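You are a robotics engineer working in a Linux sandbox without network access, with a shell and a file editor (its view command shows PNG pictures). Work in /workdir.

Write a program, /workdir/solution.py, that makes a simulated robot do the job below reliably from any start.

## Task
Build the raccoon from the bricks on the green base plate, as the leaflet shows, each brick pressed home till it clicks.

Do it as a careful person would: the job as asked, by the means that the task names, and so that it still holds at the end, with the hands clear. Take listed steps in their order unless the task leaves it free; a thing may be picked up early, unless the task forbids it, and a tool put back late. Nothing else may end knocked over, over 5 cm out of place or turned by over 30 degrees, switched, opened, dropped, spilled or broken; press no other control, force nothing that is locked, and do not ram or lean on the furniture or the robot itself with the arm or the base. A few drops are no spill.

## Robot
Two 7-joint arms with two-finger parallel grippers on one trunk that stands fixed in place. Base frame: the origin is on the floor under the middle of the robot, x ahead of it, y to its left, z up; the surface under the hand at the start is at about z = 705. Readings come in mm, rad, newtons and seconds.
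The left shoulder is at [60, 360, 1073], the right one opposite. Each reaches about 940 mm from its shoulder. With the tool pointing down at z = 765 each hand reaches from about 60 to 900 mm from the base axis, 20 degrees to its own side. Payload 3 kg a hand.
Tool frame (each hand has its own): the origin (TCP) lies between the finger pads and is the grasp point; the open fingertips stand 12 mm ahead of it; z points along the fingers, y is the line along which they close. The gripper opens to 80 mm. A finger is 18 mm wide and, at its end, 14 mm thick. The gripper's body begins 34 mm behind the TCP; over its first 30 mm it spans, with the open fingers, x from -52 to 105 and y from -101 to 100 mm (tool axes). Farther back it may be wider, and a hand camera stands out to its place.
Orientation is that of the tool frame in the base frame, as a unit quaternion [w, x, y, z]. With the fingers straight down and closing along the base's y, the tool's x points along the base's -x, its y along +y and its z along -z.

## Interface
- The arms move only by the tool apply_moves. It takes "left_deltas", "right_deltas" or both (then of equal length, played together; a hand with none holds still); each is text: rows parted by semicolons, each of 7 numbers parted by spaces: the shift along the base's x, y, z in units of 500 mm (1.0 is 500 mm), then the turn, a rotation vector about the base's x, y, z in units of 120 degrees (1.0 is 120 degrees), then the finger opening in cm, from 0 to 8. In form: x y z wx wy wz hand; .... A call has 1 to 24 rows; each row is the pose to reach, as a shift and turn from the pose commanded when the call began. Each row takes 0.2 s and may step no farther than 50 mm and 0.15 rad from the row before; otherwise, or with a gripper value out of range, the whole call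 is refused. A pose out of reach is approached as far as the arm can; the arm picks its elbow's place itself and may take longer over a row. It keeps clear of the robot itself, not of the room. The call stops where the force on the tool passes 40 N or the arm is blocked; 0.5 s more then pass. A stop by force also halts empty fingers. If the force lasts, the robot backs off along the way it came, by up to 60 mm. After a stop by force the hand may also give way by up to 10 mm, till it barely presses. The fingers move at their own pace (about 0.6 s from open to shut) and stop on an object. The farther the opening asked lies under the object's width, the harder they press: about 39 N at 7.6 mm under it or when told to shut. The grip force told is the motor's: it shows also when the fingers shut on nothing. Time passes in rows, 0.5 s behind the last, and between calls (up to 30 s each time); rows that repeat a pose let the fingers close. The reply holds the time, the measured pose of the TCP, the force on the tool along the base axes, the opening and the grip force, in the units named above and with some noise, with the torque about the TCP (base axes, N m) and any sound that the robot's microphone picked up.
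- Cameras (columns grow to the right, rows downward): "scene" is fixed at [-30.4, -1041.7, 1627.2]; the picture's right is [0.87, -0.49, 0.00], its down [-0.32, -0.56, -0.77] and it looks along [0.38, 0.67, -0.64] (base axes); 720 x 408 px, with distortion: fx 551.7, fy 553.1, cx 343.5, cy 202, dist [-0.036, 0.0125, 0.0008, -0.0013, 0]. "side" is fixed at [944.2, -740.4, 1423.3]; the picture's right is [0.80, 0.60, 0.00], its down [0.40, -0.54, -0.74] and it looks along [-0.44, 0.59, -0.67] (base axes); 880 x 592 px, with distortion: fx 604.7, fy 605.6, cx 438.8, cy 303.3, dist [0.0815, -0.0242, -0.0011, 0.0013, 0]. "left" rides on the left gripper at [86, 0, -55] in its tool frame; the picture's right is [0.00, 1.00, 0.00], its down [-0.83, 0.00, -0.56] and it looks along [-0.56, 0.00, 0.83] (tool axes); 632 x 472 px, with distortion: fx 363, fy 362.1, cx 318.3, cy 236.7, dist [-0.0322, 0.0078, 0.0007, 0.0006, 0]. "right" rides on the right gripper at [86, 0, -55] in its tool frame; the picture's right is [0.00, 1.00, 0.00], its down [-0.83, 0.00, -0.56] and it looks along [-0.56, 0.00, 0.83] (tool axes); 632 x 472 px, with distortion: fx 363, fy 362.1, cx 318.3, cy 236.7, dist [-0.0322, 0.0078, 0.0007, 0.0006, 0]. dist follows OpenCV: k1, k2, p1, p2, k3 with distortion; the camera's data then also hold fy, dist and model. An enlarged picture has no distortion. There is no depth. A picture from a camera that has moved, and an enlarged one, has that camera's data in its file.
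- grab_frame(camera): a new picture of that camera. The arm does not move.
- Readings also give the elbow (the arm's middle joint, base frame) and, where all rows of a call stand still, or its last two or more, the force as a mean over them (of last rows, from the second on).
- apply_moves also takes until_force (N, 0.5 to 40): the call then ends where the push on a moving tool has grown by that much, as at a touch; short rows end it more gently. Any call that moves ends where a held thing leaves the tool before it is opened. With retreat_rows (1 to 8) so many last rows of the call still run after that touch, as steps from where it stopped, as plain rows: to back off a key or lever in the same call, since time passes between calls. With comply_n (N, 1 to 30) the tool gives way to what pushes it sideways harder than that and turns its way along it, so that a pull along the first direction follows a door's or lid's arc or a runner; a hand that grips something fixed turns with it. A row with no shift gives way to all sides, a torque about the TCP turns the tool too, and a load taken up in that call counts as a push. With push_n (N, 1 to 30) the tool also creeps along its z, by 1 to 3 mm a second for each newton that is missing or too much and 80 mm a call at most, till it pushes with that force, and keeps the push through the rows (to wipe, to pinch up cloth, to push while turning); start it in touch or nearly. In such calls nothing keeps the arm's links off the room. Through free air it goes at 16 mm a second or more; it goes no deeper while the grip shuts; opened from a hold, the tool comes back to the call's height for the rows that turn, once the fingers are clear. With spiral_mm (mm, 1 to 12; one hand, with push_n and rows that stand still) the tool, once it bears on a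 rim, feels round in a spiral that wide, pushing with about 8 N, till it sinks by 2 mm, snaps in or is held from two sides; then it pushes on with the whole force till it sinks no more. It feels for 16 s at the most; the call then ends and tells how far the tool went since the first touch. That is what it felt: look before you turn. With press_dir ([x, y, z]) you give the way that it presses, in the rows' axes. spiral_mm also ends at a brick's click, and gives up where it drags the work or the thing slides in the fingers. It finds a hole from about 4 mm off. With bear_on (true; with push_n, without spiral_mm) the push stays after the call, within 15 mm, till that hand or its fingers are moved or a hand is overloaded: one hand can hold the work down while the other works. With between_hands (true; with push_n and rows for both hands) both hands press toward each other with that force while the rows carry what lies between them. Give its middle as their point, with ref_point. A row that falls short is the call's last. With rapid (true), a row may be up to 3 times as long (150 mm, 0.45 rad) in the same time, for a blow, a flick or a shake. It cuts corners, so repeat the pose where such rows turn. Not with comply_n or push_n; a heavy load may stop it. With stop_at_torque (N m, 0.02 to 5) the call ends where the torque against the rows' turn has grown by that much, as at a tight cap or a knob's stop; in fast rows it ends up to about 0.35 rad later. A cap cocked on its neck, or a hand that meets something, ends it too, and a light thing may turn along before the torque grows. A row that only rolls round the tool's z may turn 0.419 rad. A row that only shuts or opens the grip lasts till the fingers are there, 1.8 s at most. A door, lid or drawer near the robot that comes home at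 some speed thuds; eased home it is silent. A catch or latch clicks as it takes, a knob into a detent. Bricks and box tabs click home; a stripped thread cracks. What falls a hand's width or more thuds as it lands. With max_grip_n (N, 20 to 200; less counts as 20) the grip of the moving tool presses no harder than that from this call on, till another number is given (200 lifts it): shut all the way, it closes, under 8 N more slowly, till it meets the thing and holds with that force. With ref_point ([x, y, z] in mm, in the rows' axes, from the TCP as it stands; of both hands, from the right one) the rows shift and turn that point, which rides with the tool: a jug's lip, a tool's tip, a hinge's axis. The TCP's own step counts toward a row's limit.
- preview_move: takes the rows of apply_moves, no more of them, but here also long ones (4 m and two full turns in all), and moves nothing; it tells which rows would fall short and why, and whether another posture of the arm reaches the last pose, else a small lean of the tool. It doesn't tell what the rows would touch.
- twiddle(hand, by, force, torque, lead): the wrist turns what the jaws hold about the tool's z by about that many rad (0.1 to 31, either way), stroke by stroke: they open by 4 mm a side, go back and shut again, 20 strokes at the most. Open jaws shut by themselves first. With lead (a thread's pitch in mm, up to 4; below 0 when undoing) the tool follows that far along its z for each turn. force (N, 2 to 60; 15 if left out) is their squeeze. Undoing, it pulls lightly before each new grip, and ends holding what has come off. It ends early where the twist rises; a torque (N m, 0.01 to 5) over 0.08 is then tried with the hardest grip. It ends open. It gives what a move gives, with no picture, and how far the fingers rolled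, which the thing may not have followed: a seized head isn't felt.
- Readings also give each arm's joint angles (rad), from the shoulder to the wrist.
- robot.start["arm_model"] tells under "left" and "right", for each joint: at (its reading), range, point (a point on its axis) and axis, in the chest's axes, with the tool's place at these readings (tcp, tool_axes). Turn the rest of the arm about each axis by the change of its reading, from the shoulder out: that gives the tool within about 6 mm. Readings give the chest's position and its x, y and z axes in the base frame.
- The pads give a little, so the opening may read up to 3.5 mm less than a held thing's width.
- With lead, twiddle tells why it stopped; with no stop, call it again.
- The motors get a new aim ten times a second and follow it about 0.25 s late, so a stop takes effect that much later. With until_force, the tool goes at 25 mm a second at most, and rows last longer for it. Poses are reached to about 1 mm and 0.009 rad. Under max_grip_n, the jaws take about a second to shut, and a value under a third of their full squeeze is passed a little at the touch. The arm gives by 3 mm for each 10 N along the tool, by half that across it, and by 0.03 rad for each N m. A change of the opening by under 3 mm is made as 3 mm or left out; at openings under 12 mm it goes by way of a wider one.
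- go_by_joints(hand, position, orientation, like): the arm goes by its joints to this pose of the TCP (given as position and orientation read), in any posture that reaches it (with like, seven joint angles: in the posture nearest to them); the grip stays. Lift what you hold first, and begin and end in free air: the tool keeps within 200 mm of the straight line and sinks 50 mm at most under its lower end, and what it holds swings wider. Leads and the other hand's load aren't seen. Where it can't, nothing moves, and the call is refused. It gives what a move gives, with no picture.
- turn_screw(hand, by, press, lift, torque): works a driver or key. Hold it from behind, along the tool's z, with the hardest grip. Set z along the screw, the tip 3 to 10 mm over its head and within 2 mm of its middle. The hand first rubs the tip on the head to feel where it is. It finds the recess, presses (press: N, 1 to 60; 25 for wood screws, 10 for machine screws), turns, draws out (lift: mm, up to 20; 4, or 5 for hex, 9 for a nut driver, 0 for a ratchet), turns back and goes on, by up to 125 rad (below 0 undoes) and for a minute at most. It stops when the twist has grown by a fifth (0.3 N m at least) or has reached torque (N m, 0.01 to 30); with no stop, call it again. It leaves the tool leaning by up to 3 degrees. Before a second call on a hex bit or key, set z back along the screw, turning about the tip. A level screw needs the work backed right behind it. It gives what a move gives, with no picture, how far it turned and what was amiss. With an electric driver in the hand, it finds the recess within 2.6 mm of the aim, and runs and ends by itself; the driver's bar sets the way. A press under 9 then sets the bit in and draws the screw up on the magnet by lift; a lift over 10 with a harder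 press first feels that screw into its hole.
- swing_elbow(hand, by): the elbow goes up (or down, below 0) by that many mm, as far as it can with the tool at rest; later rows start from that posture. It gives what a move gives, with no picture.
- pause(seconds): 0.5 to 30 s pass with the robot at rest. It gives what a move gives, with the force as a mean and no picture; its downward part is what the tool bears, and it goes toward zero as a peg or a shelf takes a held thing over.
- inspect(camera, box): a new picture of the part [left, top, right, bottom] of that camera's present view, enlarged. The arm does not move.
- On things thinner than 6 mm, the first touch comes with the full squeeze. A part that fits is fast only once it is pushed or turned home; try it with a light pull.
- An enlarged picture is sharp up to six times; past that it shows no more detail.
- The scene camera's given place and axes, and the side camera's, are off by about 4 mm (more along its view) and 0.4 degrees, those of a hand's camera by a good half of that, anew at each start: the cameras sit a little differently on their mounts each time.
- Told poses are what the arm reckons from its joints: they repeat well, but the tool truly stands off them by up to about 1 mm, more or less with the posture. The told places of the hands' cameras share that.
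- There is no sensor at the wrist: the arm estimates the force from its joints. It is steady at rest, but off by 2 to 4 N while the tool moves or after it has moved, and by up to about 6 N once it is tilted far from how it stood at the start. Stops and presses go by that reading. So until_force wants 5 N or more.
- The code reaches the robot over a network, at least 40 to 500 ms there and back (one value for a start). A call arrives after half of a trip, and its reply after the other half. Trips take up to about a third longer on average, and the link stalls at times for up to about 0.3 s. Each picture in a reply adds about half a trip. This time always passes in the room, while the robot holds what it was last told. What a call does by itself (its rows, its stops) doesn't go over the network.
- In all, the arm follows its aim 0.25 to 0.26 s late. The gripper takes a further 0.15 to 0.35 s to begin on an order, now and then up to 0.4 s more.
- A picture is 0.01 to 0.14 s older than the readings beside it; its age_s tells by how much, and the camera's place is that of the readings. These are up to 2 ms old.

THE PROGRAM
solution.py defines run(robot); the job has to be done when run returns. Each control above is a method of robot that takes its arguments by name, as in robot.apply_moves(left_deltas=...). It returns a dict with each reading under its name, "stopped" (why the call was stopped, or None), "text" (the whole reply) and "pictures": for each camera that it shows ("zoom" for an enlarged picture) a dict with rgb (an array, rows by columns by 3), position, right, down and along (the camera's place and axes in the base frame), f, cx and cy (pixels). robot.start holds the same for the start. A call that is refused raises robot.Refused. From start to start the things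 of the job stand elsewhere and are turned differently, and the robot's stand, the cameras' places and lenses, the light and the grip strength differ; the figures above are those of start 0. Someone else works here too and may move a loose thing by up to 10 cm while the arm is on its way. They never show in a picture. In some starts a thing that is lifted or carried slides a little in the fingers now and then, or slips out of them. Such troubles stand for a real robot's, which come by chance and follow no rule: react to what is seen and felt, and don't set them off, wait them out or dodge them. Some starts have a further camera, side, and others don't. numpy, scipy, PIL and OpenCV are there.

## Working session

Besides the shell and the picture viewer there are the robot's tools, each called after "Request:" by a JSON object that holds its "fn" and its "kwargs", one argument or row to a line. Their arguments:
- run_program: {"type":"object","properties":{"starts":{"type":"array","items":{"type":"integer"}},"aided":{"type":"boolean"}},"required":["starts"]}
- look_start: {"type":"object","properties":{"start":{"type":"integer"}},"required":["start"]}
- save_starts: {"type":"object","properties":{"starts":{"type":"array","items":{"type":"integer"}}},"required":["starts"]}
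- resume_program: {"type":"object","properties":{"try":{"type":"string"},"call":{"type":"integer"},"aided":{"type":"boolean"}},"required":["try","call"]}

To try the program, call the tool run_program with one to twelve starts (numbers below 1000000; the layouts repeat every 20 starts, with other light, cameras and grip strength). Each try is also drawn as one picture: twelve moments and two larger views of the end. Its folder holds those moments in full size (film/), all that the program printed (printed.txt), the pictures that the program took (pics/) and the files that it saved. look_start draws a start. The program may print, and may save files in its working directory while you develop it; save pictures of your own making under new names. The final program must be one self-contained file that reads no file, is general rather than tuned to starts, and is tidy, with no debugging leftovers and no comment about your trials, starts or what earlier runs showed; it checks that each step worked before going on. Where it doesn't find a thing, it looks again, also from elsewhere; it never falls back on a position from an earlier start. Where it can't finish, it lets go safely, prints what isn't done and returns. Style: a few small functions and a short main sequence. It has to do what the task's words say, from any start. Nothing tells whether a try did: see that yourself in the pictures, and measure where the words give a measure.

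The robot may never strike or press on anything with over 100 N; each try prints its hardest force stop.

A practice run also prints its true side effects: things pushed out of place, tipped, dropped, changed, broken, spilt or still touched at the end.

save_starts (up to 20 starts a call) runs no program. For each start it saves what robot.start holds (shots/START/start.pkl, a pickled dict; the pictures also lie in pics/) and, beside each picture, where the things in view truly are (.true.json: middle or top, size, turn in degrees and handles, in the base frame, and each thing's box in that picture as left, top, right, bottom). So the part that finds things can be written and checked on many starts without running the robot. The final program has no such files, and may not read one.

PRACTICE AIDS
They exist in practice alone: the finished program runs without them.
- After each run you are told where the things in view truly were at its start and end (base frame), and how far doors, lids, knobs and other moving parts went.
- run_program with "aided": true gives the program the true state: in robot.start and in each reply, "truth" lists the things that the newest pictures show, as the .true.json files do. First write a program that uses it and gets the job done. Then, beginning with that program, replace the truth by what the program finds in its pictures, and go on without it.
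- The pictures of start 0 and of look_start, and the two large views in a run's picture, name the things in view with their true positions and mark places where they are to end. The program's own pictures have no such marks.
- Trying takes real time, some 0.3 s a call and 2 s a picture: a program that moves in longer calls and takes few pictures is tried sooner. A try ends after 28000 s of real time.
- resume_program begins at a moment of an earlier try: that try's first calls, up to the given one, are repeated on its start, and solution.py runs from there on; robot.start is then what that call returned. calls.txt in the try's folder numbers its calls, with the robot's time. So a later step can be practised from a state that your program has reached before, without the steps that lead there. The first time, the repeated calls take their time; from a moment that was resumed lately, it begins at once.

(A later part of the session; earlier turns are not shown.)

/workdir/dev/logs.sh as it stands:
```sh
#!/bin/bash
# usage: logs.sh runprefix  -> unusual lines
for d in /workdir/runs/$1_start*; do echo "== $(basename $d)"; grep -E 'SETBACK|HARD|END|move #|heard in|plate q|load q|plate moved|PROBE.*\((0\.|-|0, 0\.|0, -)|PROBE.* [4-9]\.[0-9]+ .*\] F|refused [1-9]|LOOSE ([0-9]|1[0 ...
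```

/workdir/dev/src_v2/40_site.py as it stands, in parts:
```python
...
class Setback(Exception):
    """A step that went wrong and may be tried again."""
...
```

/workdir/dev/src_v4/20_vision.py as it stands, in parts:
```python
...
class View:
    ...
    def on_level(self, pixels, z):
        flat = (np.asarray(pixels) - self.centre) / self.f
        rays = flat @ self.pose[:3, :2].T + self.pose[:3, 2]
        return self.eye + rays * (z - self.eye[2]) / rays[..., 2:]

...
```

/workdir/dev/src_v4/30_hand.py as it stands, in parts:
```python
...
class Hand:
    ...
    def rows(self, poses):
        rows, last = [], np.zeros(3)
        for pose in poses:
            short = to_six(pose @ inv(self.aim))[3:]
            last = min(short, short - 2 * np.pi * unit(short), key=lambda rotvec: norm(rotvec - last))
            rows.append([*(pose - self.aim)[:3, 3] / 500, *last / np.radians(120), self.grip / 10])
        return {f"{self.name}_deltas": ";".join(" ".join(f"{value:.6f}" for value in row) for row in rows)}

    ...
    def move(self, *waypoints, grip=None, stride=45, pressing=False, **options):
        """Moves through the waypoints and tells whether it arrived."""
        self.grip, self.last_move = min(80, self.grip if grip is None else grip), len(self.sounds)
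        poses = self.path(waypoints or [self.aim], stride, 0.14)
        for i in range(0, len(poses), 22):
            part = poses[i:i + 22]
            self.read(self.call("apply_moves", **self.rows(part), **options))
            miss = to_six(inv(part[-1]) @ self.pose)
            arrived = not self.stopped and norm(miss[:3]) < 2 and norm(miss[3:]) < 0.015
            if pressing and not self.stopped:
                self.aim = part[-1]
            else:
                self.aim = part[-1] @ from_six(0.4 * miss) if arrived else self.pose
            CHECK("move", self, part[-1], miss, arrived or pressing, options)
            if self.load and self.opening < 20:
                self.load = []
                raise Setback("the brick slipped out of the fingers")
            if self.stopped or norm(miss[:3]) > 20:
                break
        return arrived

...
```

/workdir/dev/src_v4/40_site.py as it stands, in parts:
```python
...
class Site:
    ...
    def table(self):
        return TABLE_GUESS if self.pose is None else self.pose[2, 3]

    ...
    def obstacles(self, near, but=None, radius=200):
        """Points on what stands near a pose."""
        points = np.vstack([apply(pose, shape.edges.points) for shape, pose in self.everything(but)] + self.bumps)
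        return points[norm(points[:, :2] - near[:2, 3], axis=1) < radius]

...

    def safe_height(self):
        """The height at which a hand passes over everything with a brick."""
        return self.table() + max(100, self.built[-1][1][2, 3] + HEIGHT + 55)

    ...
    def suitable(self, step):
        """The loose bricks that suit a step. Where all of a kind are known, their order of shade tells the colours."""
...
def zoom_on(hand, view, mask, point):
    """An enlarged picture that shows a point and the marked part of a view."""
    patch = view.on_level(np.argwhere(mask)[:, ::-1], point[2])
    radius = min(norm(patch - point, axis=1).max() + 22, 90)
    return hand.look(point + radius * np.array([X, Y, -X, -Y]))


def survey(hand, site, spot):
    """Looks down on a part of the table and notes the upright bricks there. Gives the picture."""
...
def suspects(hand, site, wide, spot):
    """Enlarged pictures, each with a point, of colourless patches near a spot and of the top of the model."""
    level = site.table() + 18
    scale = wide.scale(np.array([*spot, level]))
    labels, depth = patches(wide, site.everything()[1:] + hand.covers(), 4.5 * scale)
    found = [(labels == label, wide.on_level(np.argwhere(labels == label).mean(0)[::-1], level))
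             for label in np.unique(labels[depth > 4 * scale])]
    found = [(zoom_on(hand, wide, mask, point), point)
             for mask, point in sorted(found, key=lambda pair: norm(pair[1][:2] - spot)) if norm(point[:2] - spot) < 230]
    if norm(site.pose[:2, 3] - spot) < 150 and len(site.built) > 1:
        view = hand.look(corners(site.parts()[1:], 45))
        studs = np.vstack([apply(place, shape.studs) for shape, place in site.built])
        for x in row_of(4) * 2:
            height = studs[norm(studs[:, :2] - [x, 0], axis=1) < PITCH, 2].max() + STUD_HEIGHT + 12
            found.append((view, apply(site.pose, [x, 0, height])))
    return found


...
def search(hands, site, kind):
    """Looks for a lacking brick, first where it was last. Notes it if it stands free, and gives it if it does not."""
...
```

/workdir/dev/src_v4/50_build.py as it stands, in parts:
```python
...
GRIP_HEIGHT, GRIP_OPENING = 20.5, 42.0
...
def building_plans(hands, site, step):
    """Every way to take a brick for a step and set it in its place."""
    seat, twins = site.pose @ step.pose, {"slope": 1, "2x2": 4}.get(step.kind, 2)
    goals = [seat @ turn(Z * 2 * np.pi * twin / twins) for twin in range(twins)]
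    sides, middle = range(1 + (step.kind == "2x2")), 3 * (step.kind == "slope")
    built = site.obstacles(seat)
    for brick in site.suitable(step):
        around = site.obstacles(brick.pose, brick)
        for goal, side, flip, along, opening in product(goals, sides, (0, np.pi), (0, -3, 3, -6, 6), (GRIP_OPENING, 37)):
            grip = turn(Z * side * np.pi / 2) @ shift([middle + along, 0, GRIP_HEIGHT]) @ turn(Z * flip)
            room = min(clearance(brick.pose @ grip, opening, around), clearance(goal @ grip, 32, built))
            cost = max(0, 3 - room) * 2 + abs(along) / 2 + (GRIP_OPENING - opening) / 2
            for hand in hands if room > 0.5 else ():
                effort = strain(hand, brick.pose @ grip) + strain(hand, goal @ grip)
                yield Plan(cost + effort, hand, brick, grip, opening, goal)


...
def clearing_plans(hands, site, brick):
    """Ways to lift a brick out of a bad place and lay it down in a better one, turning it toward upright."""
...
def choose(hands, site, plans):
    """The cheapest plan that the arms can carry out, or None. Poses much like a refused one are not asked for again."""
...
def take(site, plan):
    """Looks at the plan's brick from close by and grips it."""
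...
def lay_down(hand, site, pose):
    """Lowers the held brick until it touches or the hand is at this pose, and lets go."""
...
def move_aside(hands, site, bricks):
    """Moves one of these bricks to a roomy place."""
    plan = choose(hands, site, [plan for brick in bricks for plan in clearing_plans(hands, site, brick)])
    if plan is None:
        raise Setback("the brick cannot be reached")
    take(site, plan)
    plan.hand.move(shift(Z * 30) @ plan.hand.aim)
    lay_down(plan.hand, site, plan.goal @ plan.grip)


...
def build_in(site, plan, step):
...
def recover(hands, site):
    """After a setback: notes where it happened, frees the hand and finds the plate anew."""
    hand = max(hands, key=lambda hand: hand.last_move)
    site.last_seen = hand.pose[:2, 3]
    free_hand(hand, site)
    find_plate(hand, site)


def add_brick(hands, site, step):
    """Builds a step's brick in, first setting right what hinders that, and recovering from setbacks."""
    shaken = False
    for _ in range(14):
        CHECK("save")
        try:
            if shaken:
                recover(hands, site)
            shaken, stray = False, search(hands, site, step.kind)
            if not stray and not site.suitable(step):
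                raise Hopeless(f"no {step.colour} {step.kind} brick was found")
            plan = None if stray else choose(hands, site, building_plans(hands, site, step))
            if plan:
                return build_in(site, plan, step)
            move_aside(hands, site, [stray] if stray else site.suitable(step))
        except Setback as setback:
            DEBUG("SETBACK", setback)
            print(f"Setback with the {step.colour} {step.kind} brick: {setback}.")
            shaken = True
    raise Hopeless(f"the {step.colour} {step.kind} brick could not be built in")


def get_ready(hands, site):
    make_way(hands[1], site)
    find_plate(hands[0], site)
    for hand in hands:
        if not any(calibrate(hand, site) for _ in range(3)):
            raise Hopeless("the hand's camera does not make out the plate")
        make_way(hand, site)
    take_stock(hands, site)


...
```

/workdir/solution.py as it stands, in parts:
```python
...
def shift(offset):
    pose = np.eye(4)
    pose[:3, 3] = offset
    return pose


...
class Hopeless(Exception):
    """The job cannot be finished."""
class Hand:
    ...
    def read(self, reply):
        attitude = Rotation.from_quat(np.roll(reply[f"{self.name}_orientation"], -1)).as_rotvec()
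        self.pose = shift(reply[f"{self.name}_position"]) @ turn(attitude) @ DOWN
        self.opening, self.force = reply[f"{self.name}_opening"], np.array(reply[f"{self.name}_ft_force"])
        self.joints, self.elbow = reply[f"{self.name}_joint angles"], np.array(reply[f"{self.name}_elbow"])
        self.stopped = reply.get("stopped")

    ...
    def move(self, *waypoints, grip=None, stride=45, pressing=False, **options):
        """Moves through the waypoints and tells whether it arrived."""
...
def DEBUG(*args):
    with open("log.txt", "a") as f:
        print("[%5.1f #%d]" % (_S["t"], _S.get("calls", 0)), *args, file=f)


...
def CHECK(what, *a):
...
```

```bash
cd /workdir && python3 - <<'E'
p='src/40_site.py'
s=open(p).read()
s=s.replace('''    def safe_height(self):''','''    def crowding(self):
        """The bricks outside the trays that the hand could no longer get at beside the finished model."""
        return [brick for brick in self.loose
                if brick.pose[2, 3] < self.table() + 3 and norm((brick.pose - self.pose)[:2, 3]) < 180]

    def safe_height(self):''')
open(p,'w').write(s)
p='src/50_build.py'
s=open(p).read()
s=s.replace('''    """Moves one of these bricks to a roomy place."""
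    plan = choose(hands, site, [plan for brick in bricks for plan in clearing_plans(hands, site, brick)])
    if plan is None:
        raise Setback("the brick cannot be reached")
    take(site, plan)
    plan.hand.move(shift(Z * 30) @ plan.hand.aim)
    lay_down(plan.hand, site, plan.goal @ plan.grip)
''','''    """Moves one of these bricks to a roomy place and looks how it lies there. Tells whether there was a way to."""
    plan = choose(hands, site, [plan for brick in bricks for plan in clearing_plans(hands, site, brick)])
    if plan:
        take(site, plan)
        plan.hand.move(shift(Z * 30) @ plan.hand.aim)
        lay_down(plan.hand, site, plan.goal @ plan.grip)
        survey(plan.hand, site, site.last_seen)
    return bool(plan)
''')
i,j=s.index('def add_brick'),s.index('def get_ready')
s=s[:i]+'''def work_on(hands, site, step):
    """Builds a step's brick in, or else sets right one thing that hinders the work."""
    stray = search(hands, site, step.kind)
    if not stray and not site.suitable(step):
        raise Hopeless(f"no {step.colour} {step.kind} brick was found")
    if move_aside(hands, site, [stray] if stray else site.crowding()):
        return
    plan = None if stray else choose(hands, site, building_plans(hands, site, step))
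    if plan:
        build_in(site, plan, step)
    elif stray or not move_aside(hands, site, site.suitable(step)):
        raise Setback("the brick cannot be reached")


def add_brick(hands, site, step):
    """Works on a step until it is done, recovering from setbacks."""
    shaken, left = False, len(site.todo)
    for _ in range(14):
        CHECK("save")
        try:
            if shaken:
                recover(hands, site)
            shaken = False
            work_on(hands, site, step)
        except Setback as setback:
            DEBUG("SETBACK", setback)
            print(f"Setback with the {step.colour} {step.kind} brick: {setback}.")
            shaken = True
        if len(site.todo) < left:
            return
    raise Hopeless(f"the {step.colour} {step.kind} brick could not be built in")


'''+s[j:]
open(p,'w').write(s)
E
python3 dev/build.py final && awk 'length>120{print FNR": "$0}' solution.py
```

```text
final 1203 lines; longest 123
236:         pull = np.c_[across, -(across * local[:, :2]).sum(1) / local[:, 2]] * view.f / local[:, 2:] @ view.pose[:3, :3].T
796:              for mask, point in sorted(found, key=lambda pair: norm(pair[1][:2] - spot)) if norm(point[:2] - spot) < 230]
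855:         for goal, side, flip, along, opening in product(goals, sides, (0, np.pi), (0, -3, 3, -6, 6), (GRIP_OPENING, 37)):
901:         for quarter in range(4) if lean < 0.5 else [np.sign(site.pose[1, 3] - spot[1])]:  # a low wrist stays in known room
```

```bash
cd /workdir && python3 - <<'E'
def sub(p,a,b):
    s=open(p).read(); assert s.count(a)==1,(p,a); open(p,'w').write(s.replace(a,b))
sub('src/20_vision.py','''        pull = np.c_[across, -(across * local[:, :2]).sum(1) / local[:, 2]] * view.f / local[:, 2:] @ view.pose[:3, :3].T
''','''        pull = np.c_[across, -(across * local[:, :2]).sum(1) / local[:, 2]] @ view.pose[:3, :3].T
        pull *= view.f / local[:, 2:]
''')
sub('src/40_site.py','''    found = [(labels == label, wide.on_level(np.argwhere(labels == label).mean(0)[::-1], level))
             for label in np.unique(labels[depth > 4 * scale])]
    found = [(zoom_on(hand, wide, mask, point), point)
             for mask, point in sorted(found, key=lambda pair: norm(pair[1][:2] - spot)) if norm(point[:2] - spot) < 230]
''','''    marks = [(labels == label, wide.on_level(np.argwhere(labels == label).mean(0)[::-1], level))
             for label in np.unique(labels[depth > 4 * scale])]
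    marks.sort(key=lambda mark: norm(mark[1][:2] - spot))
    found = [(zoom_on(hand, wide, mask, point), point) for mask, point in marks if norm(point[:2] - spot) < 230]
''')
sub('src/50_build.py','''    sides, middle = range(1 + (step.kind == "2x2")), 3 * (step.kind == "slope")
    built = site.obstacles(seat)
''','''    sides, middle = range(1 + (step.kind == "2x2")), 3 * (step.kind == "slope")
    built, openings = site.obstacles(seat), (GRIP_OPENING, GRIP_OPENING - 5)
''')
sub('src/50_build.py','(0, -3, 3, -6, 6), (GRIP_OPENING, 37)):','(0, -3, 3, -6, 6), openings):')
sub('src/50_build.py','''        for quarter in range(4) if lean < 0.5 else [np.sign(site.pose[1, 3] - spot[1])]:  # a low wrist stays in known room
''','''        toward_plate = np.sign(site.pose[1, 3] - spot[1])  # only on that side is it known what a low wrist would meet
        for quarter in range(4) if lean < 0.5 else [toward_plate]:
''')
E
python3 dev/build.py final && cp -r src dev/src_v5 && python3 dev/build.py dev
```

```text
final 1205 lines; longest 120
dev 1350 lines; longest 287
```

Request:
{"fn": "run_program", "kwargs": {
  "starts": [1,16,18,19,22,23,24,27]
}}

```text
start 1: the program ran to its end; ended at 594 s after 500 calls; force stops 0; side effects: none; picture: runs/028_start1/film.png
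truly, at the start (base frame, mm): light green base plate middle [429.0, -176.0, 710.0], turned -2.0 degrees; black two-by-three brick middle [442.0, 117.0, 723.0], turned 90.0 degrees; black two-by-three brick middle [406.0, -464.0, 723.0], turned -91.0 degrees; black two-by-two brick middle [463.0, -460.0, 723.0], turned -125.0 degrees; grey two-by-six brick middle [523.0, -508.0, 723.0], turned 98.0 degrees; white two-by-two brick middle [513.0, 51.0, 723.0], turned 85.0 degrees; white two-by-two brick middle [515.0, 225.0, 723.0], turned 85.0 degrees; grey two-by-two sloped brick middle [350.0, -694.0, 717.0], turned -99.0 degrees; grey two-by-two sloped brick middle [336.0, -446.0, 723.0], turned -111.0 degrees; black two-by-two sloped brick middle [370.0, 92.0, 723.0], turned 90.0 degrees; white two-by-four brick middle [443.0, 210.0, 723.0], turned -90.0 degrees; black two-by-six brick middle [374.0, 202.0, 723.0], turned -92.0 degrees; grey two-by-four brick middle [511.0, 139.0, 723.0], turned 90.0 degrees; black two-by-two sloped brick middle [354.0, -584.0, 723.0], turned 91.0 degrees; black two-by-two sloped brick middle [527.0, -609.0, 723.0], turned 14.0 degrees; blue stacking ring middle [635.0, -420.0, 714.0], turned -90.0 degrees
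truly, at the end (base frame, mm): light green base plate middle [433.0, -179.0, 710.0], turned -2.0 degrees; black two-by-three brick middle [385.0, -186.0, 723.0], turned 88.0 degrees; black two-by-three brick middle [449.0, -188.0, 723.0], turned -92.0 degrees; black two-by-two brick middle [482.0, -181.0, 723.0], turned 178.0 degrees; grey two-by-six brick middle [418.0, -179.0, 742.0], turned -2.0 degrees; white two-by-two brick middle [482.0, -181.0, 742.0], turned -2.0 degrees; white two-by-two brick middle [418.0, -179.0, 761.0], turned -2.0 degrees; grey two-by-two sloped brick middle [449.0, -180.0, 761.0], turned -2.0 degrees; grey two-by-two sloped brick middle [386.0, -178.0, 761.0], turned 178.0 degrees; black two-by-two sloped brick middle [434.0, -179.0, 838.0], turned 178.0 degrees; white two-by-four brick middle [418.0, -179.0, 781.0], turned 178.0 degrees; black two-by-six brick middle [418.0, -179.0, 800.0], turned 178.0 degrees; grey two-by-four brick middle [418.0, -179.0, 819.0], turned -2.0 degrees; black two-by-two sloped brick middle [482.0, -181.0, 761.0], turned 178.0 degrees; black two-by-two sloped brick middle [402.0, -178.0, 838.0], turned -2.0 degrees; wooden play tray middle [435.0, -500.0, 712.0], turned -90.0 degrees
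truly, parts that move: left birch drawer slides from 0 (shut) to 304 (open) mm: 0 at the start, 0 to 0 on the way, 0 at the end; middle birch drawer slides from 0 (shut) to 304 (open) mm: 0 at the start, 0 to 0 on the way, 0 at the end
Setback with the grey slope brick: the brick is not where it was seen.
The raccoon is built.

start 16: the program ran to its end; ended at 26 s after 54 calls; force stops 0; side effects: none; picture: runs/028_start16/film.png
truly, at the start (base frame, mm): light green base plate middle [439.0, -105.0, 710.0], turned 170.0 degrees; black two-by-three brick middle [471.0, 218.0, 723.0], turned 95.0 degrees; black two-by-three brick middle [408.0, -410.0, 723.0], turned 56.0 degrees; black two-by-two brick middle [557.0, -322.0, 723.0], turned 157.0 degrees; grey two-by-six brick middle [477.0, -331.0, 723.0], turned 99.0 degrees; white two-by-two brick middle [548.0, 159.0, 723.0], turned 90.0 degrees; white two-by-two brick middle [534.0, 332.0, 723.0], turned 90.0 degrees; grey two-by-two sloped brick middle [449.0, -469.0, 723.0], turned -55.0 degrees; grey two-by-two sloped brick middle [574.0, -397.0, 723.0], turned 81.0 degrees; black two-by-two sloped brick middle [401.0, 186.0, 723.0], turned 95.0 degrees; white two-by-four brick middle [464.0, 311.0, 723.0], turned -85.0 degrees; black two-by-six brick middle [396.0, 296.0, 723.0], turned -87.0 degrees; grey two-by-four brick middle [538.0, 246.0, 723.0], turned 95.0 degrees; black two-by-two sloped brick middle [397.0, -320.0, 723.0], turned 48.0 degrees; black two-by-two sloped brick middle [559.0, -455.0, 723.0], turned 39.0 degrees; wooden play tray middle [476.0, 231.0, 712.0], turned -86.0 degrees
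truly, at the end (base frame, mm): light green base plate middle [439.0, -105.0, 710.0], turned 170.0 degrees; black two-by-three brick middle [471.0, 218.0, 723.0], turned 95.0 degrees; black two-by-three brick middle [408.0, -410.0, 723.0], turned 56.0 degrees; black two-by-two brick middle [557.0, -322.0, 723.0], turned 157.0 degrees; grey two-by-six brick middle [477.0, -331.0, 723.0], turned 99.0 degrees; white two-by-two brick middle [548.0, 159.0, 723.0], turned 90.0 degrees; white two-by-two brick middle [534.0, 332.0, 723.0], turned 90.0 degrees; grey two-by-two sloped brick middle [449.0, -469.0, 723.0], turned -55.0 degrees; grey two-by-two sloped brick middle [574.0, -397.0, 723.0], turned 81.0 degrees; black two-by-two sloped brick middle [401.0, 186.0, 723.0], turned 95.0 degrees; white two-by-four brick middle [464.0, 311.0, 723.0], turned -85.0 degrees; black two-by-six brick middle [396.0, 296.0, 723.0], turned -87.0 degrees; grey two-by-four brick middle [538.0, 246.0, 723.0], turned 95.0 degrees; black two-by-two sloped brick middle [397.0, -320.0, 723.0], turned 48.0 degrees; black two-by-two sloped brick middle [559.0, -455.0, 723.0], turned 39.0 degrees; wooden play tray middle [491.0, -379.0, 712.0], turned -83.0 degrees
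Not done: the base plate was not found. Not built in: black 2x3, black 2x3, black 2x2, grey 2x6, white 2x2, grey slope, white 2x2, grey slope, black slope, white 2x4, black 2x6, grey 2x4, black slope, black slope

start 18: the program ran to its end; ended at 729 s after 583 calls; force stops 0; side effects: none; picture: runs/028_start18/film.png
truly, at the start (base frame, mm): light green base plate middle [497.0, -132.0, 710.0], turned 173.0 degrees; black two-by-three brick middle [475.0, 155.0, 723.0], turned 88.0 degrees; black two-by-three brick middle [454.0, -632.0, 717.0], turned -165.0 degrees; black two-by-two brick middle [582.0, -484.0, 723.0], turned -148.0 degrees; grey two-by-six brick middle [476.0, -401.0, 723.0], turned 92.0 degrees; white two-by-two brick middle [545.0, 86.0, 723.0], turned 83.0 degrees; white two-by-two brick middle [552.0, 260.0, 723.0], turned 83.0 degrees; grey two-by-two sloped brick middle [392.0, -540.0, 723.0], turned -140.0 degrees; grey two-by-two sloped brick middle [390.0, -626.0, 717.0], turned -81.0 degrees; black two-by-two sloped brick middle [402.0, 132.0, 723.0], turned 88.0 degrees; white two-by-four brick middle [479.0, 247.0, 723.0], turned -92.0 degrees; black two-by-six brick middle [410.0, 241.0, 723.0], turned -94.0 degrees; grey two-by-four brick middle [545.0, 174.0, 723.0], turned 88.0 degrees; black two-by-two sloped brick middle [557.0, -566.0, 723.0], turned -58.0 degrees; black two-by-two sloped brick middle [400.0, -356.0, 723.0], turned 75.0 degrees; wooden play tray middle [482.0, 167.0, 712.0], turned -93.0 degrees
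truly, at the end (base frame, mm): light green base plate middle [508.0, -135.0, 710.0], turned 172.0 degrees; black two-by-three brick middle [459.0, -136.0, 723.0], turned 82.0 degrees; black two-by-three brick middle [523.0, -145.0, 723.0], turned -98.0 degrees; black two-by-two brick middle [556.0, -141.0, 723.0], turned 172.0 degrees; grey two-by-six brick middle [492.0, -133.0, 742.0], turned -8.0 degrees; white two-by-two brick middle [556.0, -141.0, 742.0], turned -8.0 degrees; white two-by-two brick middle [492.0, -133.0, 762.0], turned 173.0 degrees; grey two-by-two sloped brick middle [461.0, -128.0, 762.0], turned 172.0 degrees; grey two-by-two sloped brick middle [524.0, -137.0, 762.0], turned -8.0 degrees; black two-by-two sloped brick middle [477.0, -130.0, 839.0], turned -7.0 degrees; white two-by-four brick middle [492.0, -133.0, 781.0], turned -7.0 degrees; black two-by-six brick middle [492.0, -133.0, 800.0], turned -7.0 degrees; grey two-by-four brick middle [492.0, -133.0, 819.0], turned 173.0 degrees; black two-by-two sloped brick middle [508.0, -135.0, 838.0], turned 173.0 degrees; black two-by-two sloped brick middle [556.0, -141.0, 762.0], turned 172.0 degrees; wooden play tray middle [485.0, -450.0, 712.0], turned -90.0 degrees
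truly, parts that move: left birch drawer slides from 0 (shut) to 304 (open) mm: 0 at the start, 0 to 0 on the way, 0 at the end; middle birch drawer slides from 0 (shut) to 304 (open) mm: 0 at the start, 0 to 0 on the way, 0 at the end
Setback with the black 2x3 brick: the fingers met something beside the brick.
Setback with the black 2x3 brick: the fingers met something beside the brick.
Setback with the grey 2x4 brick: the brick is not where it was seen.
The raccoon is built.

start 19: the program ran to its end; ended at 14 s after 29 calls; force stops 0; side effects: none; picture: runs/028_start19/film.png
truly, at the start (base frame, mm): light green base plate middle [365.0, -59.0, 710.0], turned 28.0 degrees; black two-by-three brick middle [367.0, 213.0, 723.0], turned 91.0 degrees; black two-by-three brick middle [314.0, -370.0, 723.0], turned -12.0 degrees; black two-by-two brick middle [364.0, -467.0, 723.0], turned -133.0 degrees; grey two-by-six brick middle [390.0, -304.0, 723.0], turned 89.0 degrees; white two-by-two brick middle [440.0, 148.0, 723.0], turned 85.0 degrees; white two-by-two brick middle [439.0, 322.0, 723.0], turned 86.0 degrees; grey two-by-two sloped brick middle [398.0, -396.0, 723.0], turned -32.0 degrees; grey two-by-two sloped brick middle [444.0, -330.0, 723.0], turned -116.0 degrees; black two-by-two sloped brick middle [295.0, 187.0, 723.0], turned 91.0 degrees; white two-by-four brick middle [367.0, 306.0, 723.0], turned -89.0 degrees; black two-by-six brick middle [298.0, 297.0, 723.0], turned -91.0 degrees; grey two-by-four brick middle [436.0, 236.0, 723.0], turned 90.0 degrees; black two-by-two sloped brick middle [459.0, -437.0, 723.0], turned -116.0 degrees; black two-by-two sloped brick middle [322.0, -270.0, 723.0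], turned -95.0 degrees; green stacking ring middle [665.0, -215.0, 714.0], turned -90.0 degrees
truly, at the end (base frame, mm): light green base plate middle [365.0, -59.0, 710.0], turned 28.0 degrees; black two-by-three brick middle [367.0, 213.0, 723.0], turned 91.0 degrees; black two-by-three brick middle [314.0, -370.0, 723.0], turned -12.0 degrees; black two-by-two brick middle [364.0, -467.0, 723.0], turned -133.0 degrees; grey two-by-six brick middle [390.0, -304.0, 723.0], turned 89.0 degrees; white two-by-two brick middle [440.0, 148.0, 723.0], turned 85.0 degrees; white two-by-two brick middle [439.0, 322.0, 723.0], turned 86.0 degrees; grey two-by-two sloped brick middle [398.0, -396.0, 723.0], turned -32.0 degrees; grey two-by-two sloped brick middle [444.0, -330.0, 723.0], turned -116.0 degrees; black two-by-two sloped brick middle [295.0, 187.0, 723.0], turned 91.0 degrees; white two-by-four brick middle [367.0, 306.0, 723.0], turned -89.0 degrees; black two-by-six brick middle [298.0, 297.0, 723.0], turned -91.0 degrees; grey two-by-four brick middle [436.0, 236.0, 723.0], turned 90.0 degrees; black two-by-two sloped brick middle [459.0, -437.0, 723.0], turned -116.0 degrees; black two-by-two sloped brick middle [322.0, -270.0, 723.0], turned -95.0 degrees; wooden play tray middle [396.0, -353.0, 712.0], turned -93.0 degrees
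Not done: the base plate was not found. Not built in: black 2x3, black 2x3, black 2x2, grey 2x6, white 2x2, grey slope, white 2x2, grey slope, black slope, white 2x4, black 2x6, grey 2x4, black slope, black slope

start 22: the program ran to its end; ended at 574 s after 466 calls; force stops 0; side effects: none; picture: runs/028_start22/film.png
truly, at the start (base frame, mm): light green base plate middle [453.0, -64.0, 710.0], turned 175.0 degrees; black two-by-three brick middle [471.0, 207.0, 723.0], turned 92.0 degrees; black two-by-three brick middle [413.0, -281.0, 723.0], turned -136.0 degrees; black two-by-two brick middle [548.0, -318.0, 723.0], turned -115.0 degrees; grey two-by-six brick middle [495.0, -286.0, 723.0], turned 89.0 degrees; white two-by-two brick middle [544.0, 143.0, 723.0], turned 86.0 degrees; white two-by-two brick middle [541.0, 317.0, 723.0], turned 87.0 degrees; grey two-by-two sloped brick middle [555.0, -255.0, 723.0], turned 63.0 degrees; grey two-by-two sloped brick middle [593.0, -404.0, 723.0], turned -113.0 degrees; black two-by-two sloped brick middle [399.0, 179.0, 723.0], turned 92.0 degrees; white two-by-four brick middle [469.0, 300.0, 723.0], turned -88.0 degrees; black two-by-six brick middle [400.0, 289.0, 723.0], turned -90.0 degrees; grey two-by-four brick middle [539.0, 231.0, 723.0], turned 91.0 degrees; black two-by-two sloped brick middle [449.0, -533.0, 717.0], turned 59.0 degrees; black two-by-two sloped brick middle [472.0, -458.0, 723.0], turned -10.0 degrees; blue stacking ring middle [685.0, -270.0, 714.0], turned -90.0 degrees
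truly, at the end (base frame, mm): light green base plate middle [460.0, -64.0, 710.0], turned 174.0 degrees; black two-by-three brick middle [475.0, -73.0, 723.0], turned 84.0 degrees; black two-by-three brick middle [411.0, -67.0, 723.0], turned -96.0 degrees; black two-by-two brick middle [507.0, -69.0, 723.0], turned -96.0 degrees; grey two-by-six brick middle [444.0, -62.0, 742.0], turned -6.0 degrees; white two-by-two brick middle [507.0, -69.0, 742.0], turned 174.0 degrees; white two-by-two brick middle [444.0, -62.0, 761.0], turned 174.0 degrees; grey two-by-two sloped brick middle [412.0, -59.0, 762.0], turned 174.0 degrees; grey two-by-two sloped brick middle [475.0, -65.0, 761.0], turned -6.0 degrees; black two-by-two sloped brick middle [507.0, -69.0, 761.0], turned 174.0 degrees; white two-by-four brick middle [444.0, -62.0, 781.0], turned -6.0 degrees; black two-by-six brick middle [444.0, -62.0, 800.0], turned -6.0 degrees; grey two-by-four brick middle [444.0, -62.0, 819.0], turned 174.0 degrees; black two-by-two sloped brick middle [428.0, -60.0, 838.0], turned -6.0 degrees; black two-by-two sloped brick middle [460.0, -63.0, 838.0], turned 174.0 degrees; wooden play tray middle [477.0, 219.0, 712.0], turned -90.0 degrees
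truly, parts that move: left birch drawer slides from 0 (shut) to 304 (open) mm: 0 at the start, 0 to 0 on the way, 0 at the end; middle birch drawer slides from 0 (shut) to 304 (open) mm: 0 at the start, 0 to 0 on the way, 0 at the end
The raccoon is built.

start 23: the program ran to its end; ended at 557 s after 468 calls; force stops 0; side effects: none; picture: runs/028_start23/film.png
truly, at the start (base frame, mm): light green base plate middle [488.0, 44.0, 710.0], turned 2.0 degrees; black two-by-three brick middle [541.0, 311.0, 723.0], turned 95.0 degrees; black two-by-three brick middle [449.0, -319.0, 723.0], turned 83.0 degrees; black two-by-two brick middle [587.0, -265.0, 723.0], turned 33.0 degrees; grey two-by-six brick middle [528.0, -277.0, 723.0], turned 84.0 degrees; white two-by-two brick middle [618.0, 251.0, 723.0], turned 89.0 degrees; white two-by-two brick middle [605.0, 424.0, 723.0], turned 90.0 degrees; grey two-by-two sloped brick middle [611.0, -334.0, 723.0], turned 28.0 degrees; grey two-by-two sloped brick middle [522.0, -450.0, 723.0], turned -108.0 degrees; black two-by-two sloped brick middle [471.0, 279.0, 723.0], turned 95.0 degrees; white two-by-four brick middle [535.0, 403.0, 723.0], turned -85.0 degrees; black two-by-six brick middle [467.0, 389.0, 723.0], turned -87.0 degrees; grey two-by-four brick middle [608.0, 338.0, 723.0], turned 94.0 degrees; black two-by-two sloped brick middle [559.0, -404.0, 723.0], turned 85.0 degrees; black two-by-two sloped brick middle [439.0, -250.0, 723.0], turned -165.0 degrees; wooden play tray middle [547.0, 323.0, 712.0], turned -87.0 degrees
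truly, at the end (base frame, mm): light green base plate middle [500.0, 43.0, 710.0], turned 2.0 degrees; black two-by-three brick middle [548.0, 53.0, 723.0], turned 92.0 degrees; black two-by-three brick middle [484.0, 51.0, 723.0], turned 92.0 degrees; black two-by-two brick middle [452.0, 42.0, 723.0], turned 2.0 degrees; grey two-by-six brick middle [516.0, 44.0, 742.0], turned 2.0 degrees; white two-by-two brick middle [516.0, 44.0, 762.0], turned -178.0 degrees; white two-by-two brick middle [452.0, 42.0, 742.0], turned 92.0 degrees; grey two-by-two sloped brick middle [548.0, 45.0, 762.0], turned 2.0 degrees; grey two-by-two sloped brick middle [484.0, 43.0, 762.0], turned -178.0 degrees; black two-by-two sloped brick middle [532.0, 45.0, 838.0], turned -178.0 degrees; white two-by-four brick middle [516.0, 44.0, 781.0], turned 2.0 degrees; black two-by-six brick middle [516.0, 44.0, 800.0], turned 2.0 degrees; grey two-by-four brick middle [516.0, 44.0, 819.0], turned -178.0 degrees; black two-by-two sloped brick middle [452.0, 42.0, 761.0], turned 2.0 degrees; black two-by-two sloped brick middle [500.0, 43.0, 838.0], turned 2.0 degrees; wooden play tray middle [529.0, -326.0, 712.0], turned -98.0 degrees
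truly, parts that move: left birch drawer slides from 0 (shut) to 304 (open) mm: 0 at the start, 0 to 0 on the way, 0 at the end
The raccoon is built.

start 24: the program ran to its end; ended at 18 s after 54 calls; force stops 0; side effects: none; picture: runs/028_start24/film.png
truly, at the start (base frame, mm): light green base plate middle [492.0, -162.0, 710.0], turned 49.0 degrees; black two-by-three brick middle [540.0, 187.0, 723.0], turned 96.0 degrees; black two-by-three brick middle [439.0, -441.0, 723.0], turned 88.0 degrees; black two-by-two brick middle [587.0, -512.0, 723.0], turned -54.0 degrees; grey two-by-six brick middle [536.0, -435.0, 723.0], turned 177.0 degrees; white two-by-two brick middle [618.0, 128.0, 723.0], turned 90.0 degrees; white two-by-two brick middle [602.0, 301.0, 723.0], turned 91.0 degrees; grey two-by-two sloped brick middle [520.0, -365.0, 723.0], turned -129.0 degrees; grey two-by-two sloped brick middle [595.0, -380.0, 723.0], turned 107.0 degrees; black two-by-two sloped brick middle [470.0, 154.0, 723.0], turned 96.0 degrees; white two-by-four brick middle [532.0, 279.0, 723.0], turned -84.0 degrees; black two-by-six brick middle [464.0, 264.0, 723.0], turned -86.0 degrees; grey two-by-four brick middle [606.0, 215.0, 723.0], turned 95.0 degrees; black two-by-two sloped brick middle [529.0, -535.0, 723.0], turned -155.0 degrees; black two-by-two sloped brick middle [433.0, -378.0, 723.0], turned 44.0 degrees; wooden play tray middle [545.0, 200.0, 712.0], turned -86.0 degrees
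truly, at the end (base frame, mm): light green base plate middle [492.0, -162.0, 710.0], turned 49.0 degrees; black two-by-three brick middle [540.0, 187.0, 723.0], turned 96.0 degrees; black two-by-three brick middle [439.0, -441.0, 723.0], turned 88.0 degrees; black two-by-two brick middle [587.0, -512.0, 723.0], turned -54.0 degrees; grey two-by-six brick middle [536.0, -435.0, 723.0], turned 177.0 degrees; white two-by-two brick middle [618.0, 128.0, 723.0], turned 90.0 degrees; white two-by-two brick middle [602.0, 301.0, 723.0], turned 91.0 degrees; grey two-by-two sloped brick middle [520.0, -365.0, 723.0], turned -129.0 degrees; grey two-by-two sloped brick middle [595.0, -380.0, 723.0], turned 107.0 degrees; black two-by-two sloped brick middle [470.0, 154.0, 723.0], turned 96.0 degrees; white two-by-four brick middle [532.0, 279.0, 723.0], turned -84.0 degrees; black two-by-six brick middle [464.0, 264.0, 723.0], turned -86.0 degrees; grey two-by-four brick middle [606.0, 215.0, 723.0], turned 95.0 degrees; black two-by-two sloped brick middle [529.0, -535.0, 723.0], turned -155.0 degrees; black two-by-two sloped brick middle [433.0, -378.0, 723.0], turned 44.0 degrees; wooden play tray middle [520.0, -441.0, 712.0], turned -93.0 degrees
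Not done: the base plate was not found. Not built in: black 2x3, black 2x3, black 2x2, grey 2x6, white 2x2, grey slope, white 2x2, grey slope, black slope, white 2x4, black 2x6, grey 2x4, black slope, black slope

start 27: the program ran to its end; ended at 835 s after 500 calls; force stops 0; side effects: none; picture: runs/028_start27/film.png
truly, at the start (base frame, mm): light green base plate middle [396.0, -165.0, 710.0], turned 82.0 degrees; black two-by-three brick middle [373.0, 127.0, 723.0], turned 89.0 degrees; black two-by-three brick middle [304.0, -471.0, 723.0], turned 92.0 degrees; black two-by-two brick middle [463.0, -572.0, 723.0], turned 114.0 degrees; grey two-by-six brick middle [376.0, -417.0, 723.0], turned 92.0 degrees; white two-by-two brick middle [444.0, 59.0, 723.0], turned 83.0 degrees; white two-by-two brick middle [449.0, 233.0, 723.0], turned 84.0 degrees; grey two-by-two sloped brick middle [318.0, -375.0, 723.0], turned -57.0 degrees; grey two-by-two sloped brick middle [430.0, -516.0, 723.0], turned 159.0 degrees; black two-by-two sloped brick middle [301.0, 103.0, 723.0], turned 89.0 degrees; white two-by-four brick middle [377.0, 220.0, 723.0], turned -91.0 degrees; black two-by-six brick middle [308.0, 213.0, 723.0], turned -93.0 degrees; grey two-by-four brick middle [443.0, 147.0, 723.0], turned 88.0 degrees; black two-by-two sloped brick middle [427.0, -380.0, 723.0], turned 103.0 degrees; black two-by-two sloped brick middle [433.0, -441.0, 723.0], turned 6.0 degrees; leaflet middle [649.0, -22.0, 838.0], turned -91.0 degrees
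truly, at the end (base frame, mm): light green base plate middle [400.0, -166.0, 710.0], turned 80.0 degrees; black two-by-three brick middle [400.0, -117.0, 723.0], turned -10.0 degrees; black two-by-three brick middle [390.0, -180.0, 723.0], turned -10.0 degrees; black two-by-two brick middle [392.0, -213.0, 723.0], turned 170.0 degrees; grey two-by-six brick middle [403.0, -150.0, 742.0], turned 80.0 degrees; white two-by-two brick middle [392.0, -213.0, 742.0], turned 80.0 degrees; white two-by-two brick middle [403.0, -150.0, 761.0], turned 80.0 degrees; grey two-by-two sloped brick middle [408.0, -119.0, 761.0], turned 80.0 degrees; grey two-by-two sloped brick middle [398.0, -182.0, 761.0], turned -100.0 degrees; black two-by-two sloped brick middle [392.0, -213.0, 762.0], turned 80.0 degrees; white two-by-four brick middle [403.0, -150.0, 781.0], turned -100.0 degrees; black two-by-six brick middle [403.0, -150.0, 800.0], turned -100.0 degrees; grey two-by-four brick middle [403.0, -150.0, 819.0], turned 80.0 degrees; black two-by-two sloped brick middle [406.0, -134.0, 838.0], turned -100.0 degrees; black two-by-two sloped brick middle [400.0, -166.0, 838.0], turned 80.0 degrees; wooden play tray middle [385.0, -466.0, 712.0], turned -89.0 degrees
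truly, parts that move: left birch drawer slides from 0 (shut) to 304 (open) mm: 0 at the start, 0 to 0 on the way, 0 at the end
Setback with the white 2x2 brick: the fingers missed the brick.
The raccoon is built.
```

```bash
cd /workdir; for s in 16 19 24; do echo == $s; cat runs/028_start$s/log.txt | cut -c1-260 | head -20; ls runs/028_start$s runs/028_start$s/pics | tr '\n' ' '; head -30 runs/028_start$s/calls.txt | tr '\n' ';'; echo; done
```

```text
== 16
[  4.2 #2] NOTE REFUSED preview_move 8.01 is not a number from 0 to 8
[  4.2 #2] NOTE REFUSED preview_move 8.01 is not a number from 0 to 8
[  4.2 #2] NOTE REFUSED preview_move 8.01 is not a number from 0 to 8
[  4.2 #2] NOTE REFUSED preview_move 8.01 is not a number from 0 to 8
[  4.2 #3] NOTE REFUSED preview_move 8.01 is not a number from 0 to 8
[  4.2 #3] NOTE REFUSED preview_move 8.01 is not a number from 0 to 8
[  4.2 #3] NOTE REFUSED preview_move 8.01 is not a number from 0 to 8
[  4.2 #3] NOTE REFUSED preview_move 8.01 is not a number from 0 to 8
[  4.2 #4] plate q 0.22 stray 0.000 [746.44 -96.04 713.34  -0.01   0.01  -0.53]
[  4.2 #4] NOTE REFUSED preview_move 8.01 is not a number from 0 to 8
[  4.2 #4] NOTE REFUSED preview_move 8.01 is not a number from 0 to 8
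[  4.2 #4] NOTE REFUSED preview_move 8.01 is not a number from 0 to 8
[  4.2 #4] NOTE REFUSED preview_move 8.01 is not a number from 0 to 8
[  4.2 #5] NOTE REFUSED preview_move 8.01 is not a number from 0 to 8
[  4.2 #5] NOTE REFUSED preview_move 8.01 is not a number from 0 to 8
[  4.2 #5] NOTE REFUSED preview_move 8.01 is not a number from 0 to 8
[  4.2 #5] NOTE REFUSED preview_move 8.01 is not a number from 0 to 8
[  4.2 #6] plate q 0.22 stray 0.000 [746.3  -95.93 713.42  -0.02   0.01  -0.53]
[  4.2 #6] NOTE REFUSED preview_move 8.01 is not a number from 0 to 8
[  4.2 #6] NOTE REFUSED preview_move 8.01 is not a number from 0 to 8
runs/028_start16: calls.txt film film.png log.txt pics posture.txt printed.txt s001_c4_plate.jpg s002_c6_plate.jpg s003_c8_plate.jpg s004_c10_plate.jpg s005_c12_plate.jpg solution.py  runs/028_start16/pics: 000_left.json 000_left.png 000_right.json 000_right.png 000_scene.json 000_scene.png 000_side.json 000_side.png 003_zoom.json 003_zoom.png 005_zoom.json 005_zoom.png 006_zoom.json 006_zoom.png 007_zoom.json 007_zoom.png 009_zoom.json 009_zoom.png 010_zoom.json 010_zoom.png 011_zoom.json 011_zoom.png 013_zoom.json 013_zoom.png 014_zoom.json 014_zoom.png 015_zoom.json 015_zoom.png 1 1.4 s apply_moves;2 4.2 s apply_moves;3 5.6 s inspect;4 7.2 s inspect;5 9.3 s inspect;6 11.0 s inspect;7 12.8 s inspect;8 14.4 s inspect;9 16.3 s inspect;10 17.9 s inspect;11 20.0 s inspect;12 21.6 s inspect;13 23.4 s apply_moves;14 25.6 s apply_moves;
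== 19
[  4.2 #2] NOTE REFUSED preview_move 8.01 is not a number from 0 to 8
[  4.2 #2] NOTE REFUSED preview_move 8.01 is not a number from 0 to 8
[  4.2 #2] NOTE REFUSED preview_move 8.01 is not a number from 0 to 8
[  4.2 #2] NOTE REFUSED preview_move 8.01 is not a number from 0 to 8
[  4.2 #3] NOTE REFUSED preview_move 8.01 is not a number from 0 to 8
[  4.2 #3] NOTE REFUSED preview_move 8.01 is not a number from 0 to 8
[  4.2 #3] NOTE REFUSED preview_move 8.01 is not a number from 0 to 8
[  4.2 #3] NOTE REFUSED preview_move 8.01 is not a number from 0 to 8
[  4.2 #4] NOTE REFUSED preview_move 8.01 is not a number from 0 to 8
[  4.2 #4] NOTE REFUSED preview_move 8.01 is not a number from 0 to 8
[  4.2 #4] NOTE REFUSED preview_move 8.01 is not a number from 0 to 8
[  4.2 #4] NOTE REFUSED preview_move 8.01 is not a number from 0 to 8
[  4.2 #5] NOTE REFUSED preview_move 8.01 is not a number from 0 to 8
[  4.2 #5] NOTE REFUSED preview_move 8.01 is not a number from 0 to 8
[  4.2 #5] NOTE REFUSED preview_move 8.01 is not a number from 0 to 8
[  4.2 #5] NOTE REFUSED preview_move 8.01 is not a number from 0 to 8
[  4.2 #6] NOTE REFUSED preview_move 8.01 is not a number from 0 to 8
[  4.2 #6] NOTE REFUSED preview_move 8.01 is not a number from 0 to 8
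[  4.2 #6] NOTE REFUSED preview_move 8.01 is not a number from 0 to 8
[  4.2 #6] NOTE REFUSED preview_move 8.01 is not a number from 0 to 8
runs/028_start19: calls.txt film film.png log.txt pics posture.txt printed.txt solution.py  runs/028_start19/pics: 000_left.json 000_left.png 000_right.json 000_right.png 000_scene.json 000_scene.png 000_side.json 000_side.png 003_zoom.json 003_zoom.png 005_zoom.json 005_zoom.png 006_zoom.json 006_zoom.png 007_zoom.json 007_zoom.png 008_zoom.json 008_zoom.png 1 1.3 s apply_moves;2 4.2 s apply_moves;3 5.3 s inspect;4 6.6 s inspect;5 7.9 s inspect;6 9.2 s inspect;7 10.6 s inspect;8 12.1 s apply_moves;9 14.4 s apply_moves;
== 24
[  3.5 #2] NOTE REFUSED preview_move 8.01 is not a number from 0 to 8
[  3.5 #2] NOTE REFUSED preview_move 8.01 is not a number from 0 to 8
[  3.5 #2] NOTE REFUSED preview_move 8.01 is not a number from 0 to 8
[  3.5 #2] NOTE REFUSED preview_move 8.01 is not a number from 0 to 8
[  3.5 #3] NOTE REFUSED preview_move 8.01 is not a number from 0 to 8
[  3.5 #3] NOTE REFUSED preview_move 8.01 is not a number from 0 to 8
[  3.5 #3] NOTE REFUSED preview_move 8.01 is not a number from 0 to 8
[  3.5 #3] NOTE REFUSED preview_move 8.01 is not a number from 0 to 8
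[  3.5 #4] plate q 0.31 stray 0.036 [ 804.4  -154.16  699.65   -0.      0.01   -1.63]
[  3.5 #4] NOTE REFUSED preview_move 8.01 is not a number from 0 to 8
[  3.5 #4] NOTE REFUSED preview_move 8.01 is not a number from 0 to 8
[  3.5 #4] NOTE REFUSED preview_move 8.01 is not a number from 0 to 8
[  3.5 #4] NOTE REFUSED preview_move 8.01 is not a number from 0 to 8
[  3.5 #5] NOTE REFUSED preview_move 8.01 is not a number from 0 to 8
[  3.5 #5] NOTE REFUSED preview_move 8.01 is not a number from 0 to 8
[  3.5 #5] NOTE REFUSED preview_move 8.01 is not a number from 0 to 8
[  3.5 #5] NOTE REFUSED preview_move 8.01 is not a number from 0 to 8
[  3.5 #6] plate q 0.32 stray 0.022 [ 804.83 -152.    699.81    0.01   -0.     -1.63]
[  3.5 #6] NOTE REFUSED preview_move 8.01 is not a number from 0 to 8
[  3.5 #6] NOTE REFUSED preview_move 8.01 is not a number from 0 to 8
runs/028_start24: calls.txt film film.png log.txt pics posture.txt printed.txt s001_c4_plate.jpg s002_c6_plate.jpg s003_c8_plate.jpg s004_c10_plate.jpg s005_c12_plate.jpg solution.py  runs/028_start24/pics: 000_left.json 000_left.png 000_right.json 000_right.png 000_scene.json 000_scene.png 000_side.json 000_side.png 003_zoom.json 003_zoom.png 004_zoom.json 004_zoom.png 006_zoom.json 006_zoom.png 007_zoom.json 007_zoom.png 008_zoom.json 008_zoom.png 009_zoom.json 009_zoom.png 010_zoom.json 010_zoom.png 012_zoom.json 012_zoom.png 013_zoom.json 013_zoom.png 014_zoom.json 014_zoom.png 1 1.3 s apply_moves;2 3.5 s apply_moves;3 4.3 s inspect;4 5.3 s inspect;5 6.6 s inspect;6 7.5 s inspect;7 8.8 s inspect;8 9.6 s inspect;9 10.9 s inspect;10 11.8 s inspect;11 13.1 s inspect;12 14.0 s inspect;13 15.8 s apply_moves;14 18.4 s apply_moves;
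```

```bash
cd /workdir && python3 - <<'E'
def sub(p,a,b):
    s=open(p).read(); assert s.count(a)==1,(p,a); open(p,'w').write(s.replace(a,b))
sub('src/30_hand.py','*last / np.radians(120), self.grip / 10])','*last / np.radians(120), min(self.grip, 80) / 10])')
sub('src/30_hand.py','self.grip, self.last_move = min(80, self.grip if grip is None else grip), len(self.sounds)','self.grip, self.last_move = self.grip if grip is None else grip, len(self.sounds)')
E
for s in 1 18 22 23 27; do dev/logs.sh 028 200 | awk -v s="== 028_start$s" '$0==s{p=1;print;next} /^==/{p=0} p'; done
```

```text
== 028_start1
[251.8 #218] SETBACK the brick is not where it was seen
[349.9 #299]   load q 0.93 moved [-1.87 -0.33  0.6  -0.02 -1.04  0.05]
[491.6 #416]   load q 0.90 moved [ 0.03 -0.31 -3.67 -0.01  0.79  0.16]
[568.2 #481]   load q 0.90 moved [ 0.94  0.34 -0.81 -0.02 -2.02  0.  ]
[593.7 #500] END todo 0 calls 500 real 812 cpu 29
== 028_start18
[101.7 #73]   move #73 right goal [ 453.17 -632.36  726.19] miss [ 0.24 -0.41  5.31  0.2   0.06  0.09] F [0.8 0.3 0.3] op 42.0 {'until_force': 9} ["stopped in row 8 (right hand): the force on the tool
[101.7 #73] SETBACK the fingers met something beside the brick
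[174.2 #134]   move #134 right goal [ 453.06 -632.24  726.24] miss [0.2  0.2  5.26 0.1  0.05 0.23] F [ 0.5 -0.1 -0.9] op 42.0 {'until_force': 9} ["stopped in row 8 (right hand): the force on the tool 
[174.2 #134] SETBACK the fingers met something beside the brick
[216.7 #165]   move #165 right goal [ 494.3  -511.31  726.63] miss [ 0.61  0.01  5.37  0.11 -0.03 -0.23] F [-1.3 -0.2  1.5] op 46.7 {'until_force': 7} ["stopped in row 11 (right hand): the force on th
[216.7 #165] NOTE laid right [ 494.9 -511.3  732. ] lean 0.00 short 5.366984908691961 drop 1 up [ 0. -0.  1.] [-0.44  0.53  0.07  2.45 -0.21  0.16 -0.18]
[454.9 #360]   load q 0.92 moved [ 0.58 -0.14 -3.59 -0.13 -2.59 -0.05]
[467.2 #372]   load q 0.82 moved [-0.27 -0.41 -0.33 -0.11 -2.13 -0.01]
[488.8 #389]   load q 0.92 moved [-1.64  0.35 -0.33 -0.19 -1.36 -0.18]
[569.7 #455]   load q 0.44 moved [-4.84 -0.72 -1.18 -0.06  0.98 -0.1 ]
[569.7 #455]   load q 0.90 moved [ 0.3  -0.13 -4.33  0.15  0.15  0.21]
[591.8 #477] SETBACK the brick is not where it was seen
[625.6 #505]   load q 0.89 moved [ 0.52 -0.18 -4.45  0.05 -0.54  0.14]
[709.2 #568]   load q 0.82 moved [-2.56  0.25  1.05  0.06  0.84 -0.16]
[728.4 #583] END todo 0 calls 583 real 1048 cpu 47
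== 028_start22
[280.3 #225]   load q 0.92 moved [-1.34 -1.11 -0.57 -0.21 -1.   -0.  ]
[552.4 #450]   load q 0.93 moved [ 0.43 -1.   -3.11 -0.12 -1.84 -0.19]
[574.0 #466] END todo 0 calls 466 real 785 cpu 27
== 028_start23
[465.5 #392]   load q 0.87 moved [ 1.71  0.86  0.66  0.14 -0.07 -0.2 ]
[534.9 #451]   load q 0.85 moved [-2.49 -0.82  0.33 -0.    0.1   0.  ]
[556.9 #468] END todo 0 calls 468 real 782 cpu 25
== 028_start27
[321.0 #192] SETBACK the fingers missed the brick
[426.6 #252]   load q 0.96 moved [-1.59 -0.17 -1.12 -0.27 -0.64 -0.09]
[835.2 #500] END todo 0 calls 500 real 1123 cpu 30
```

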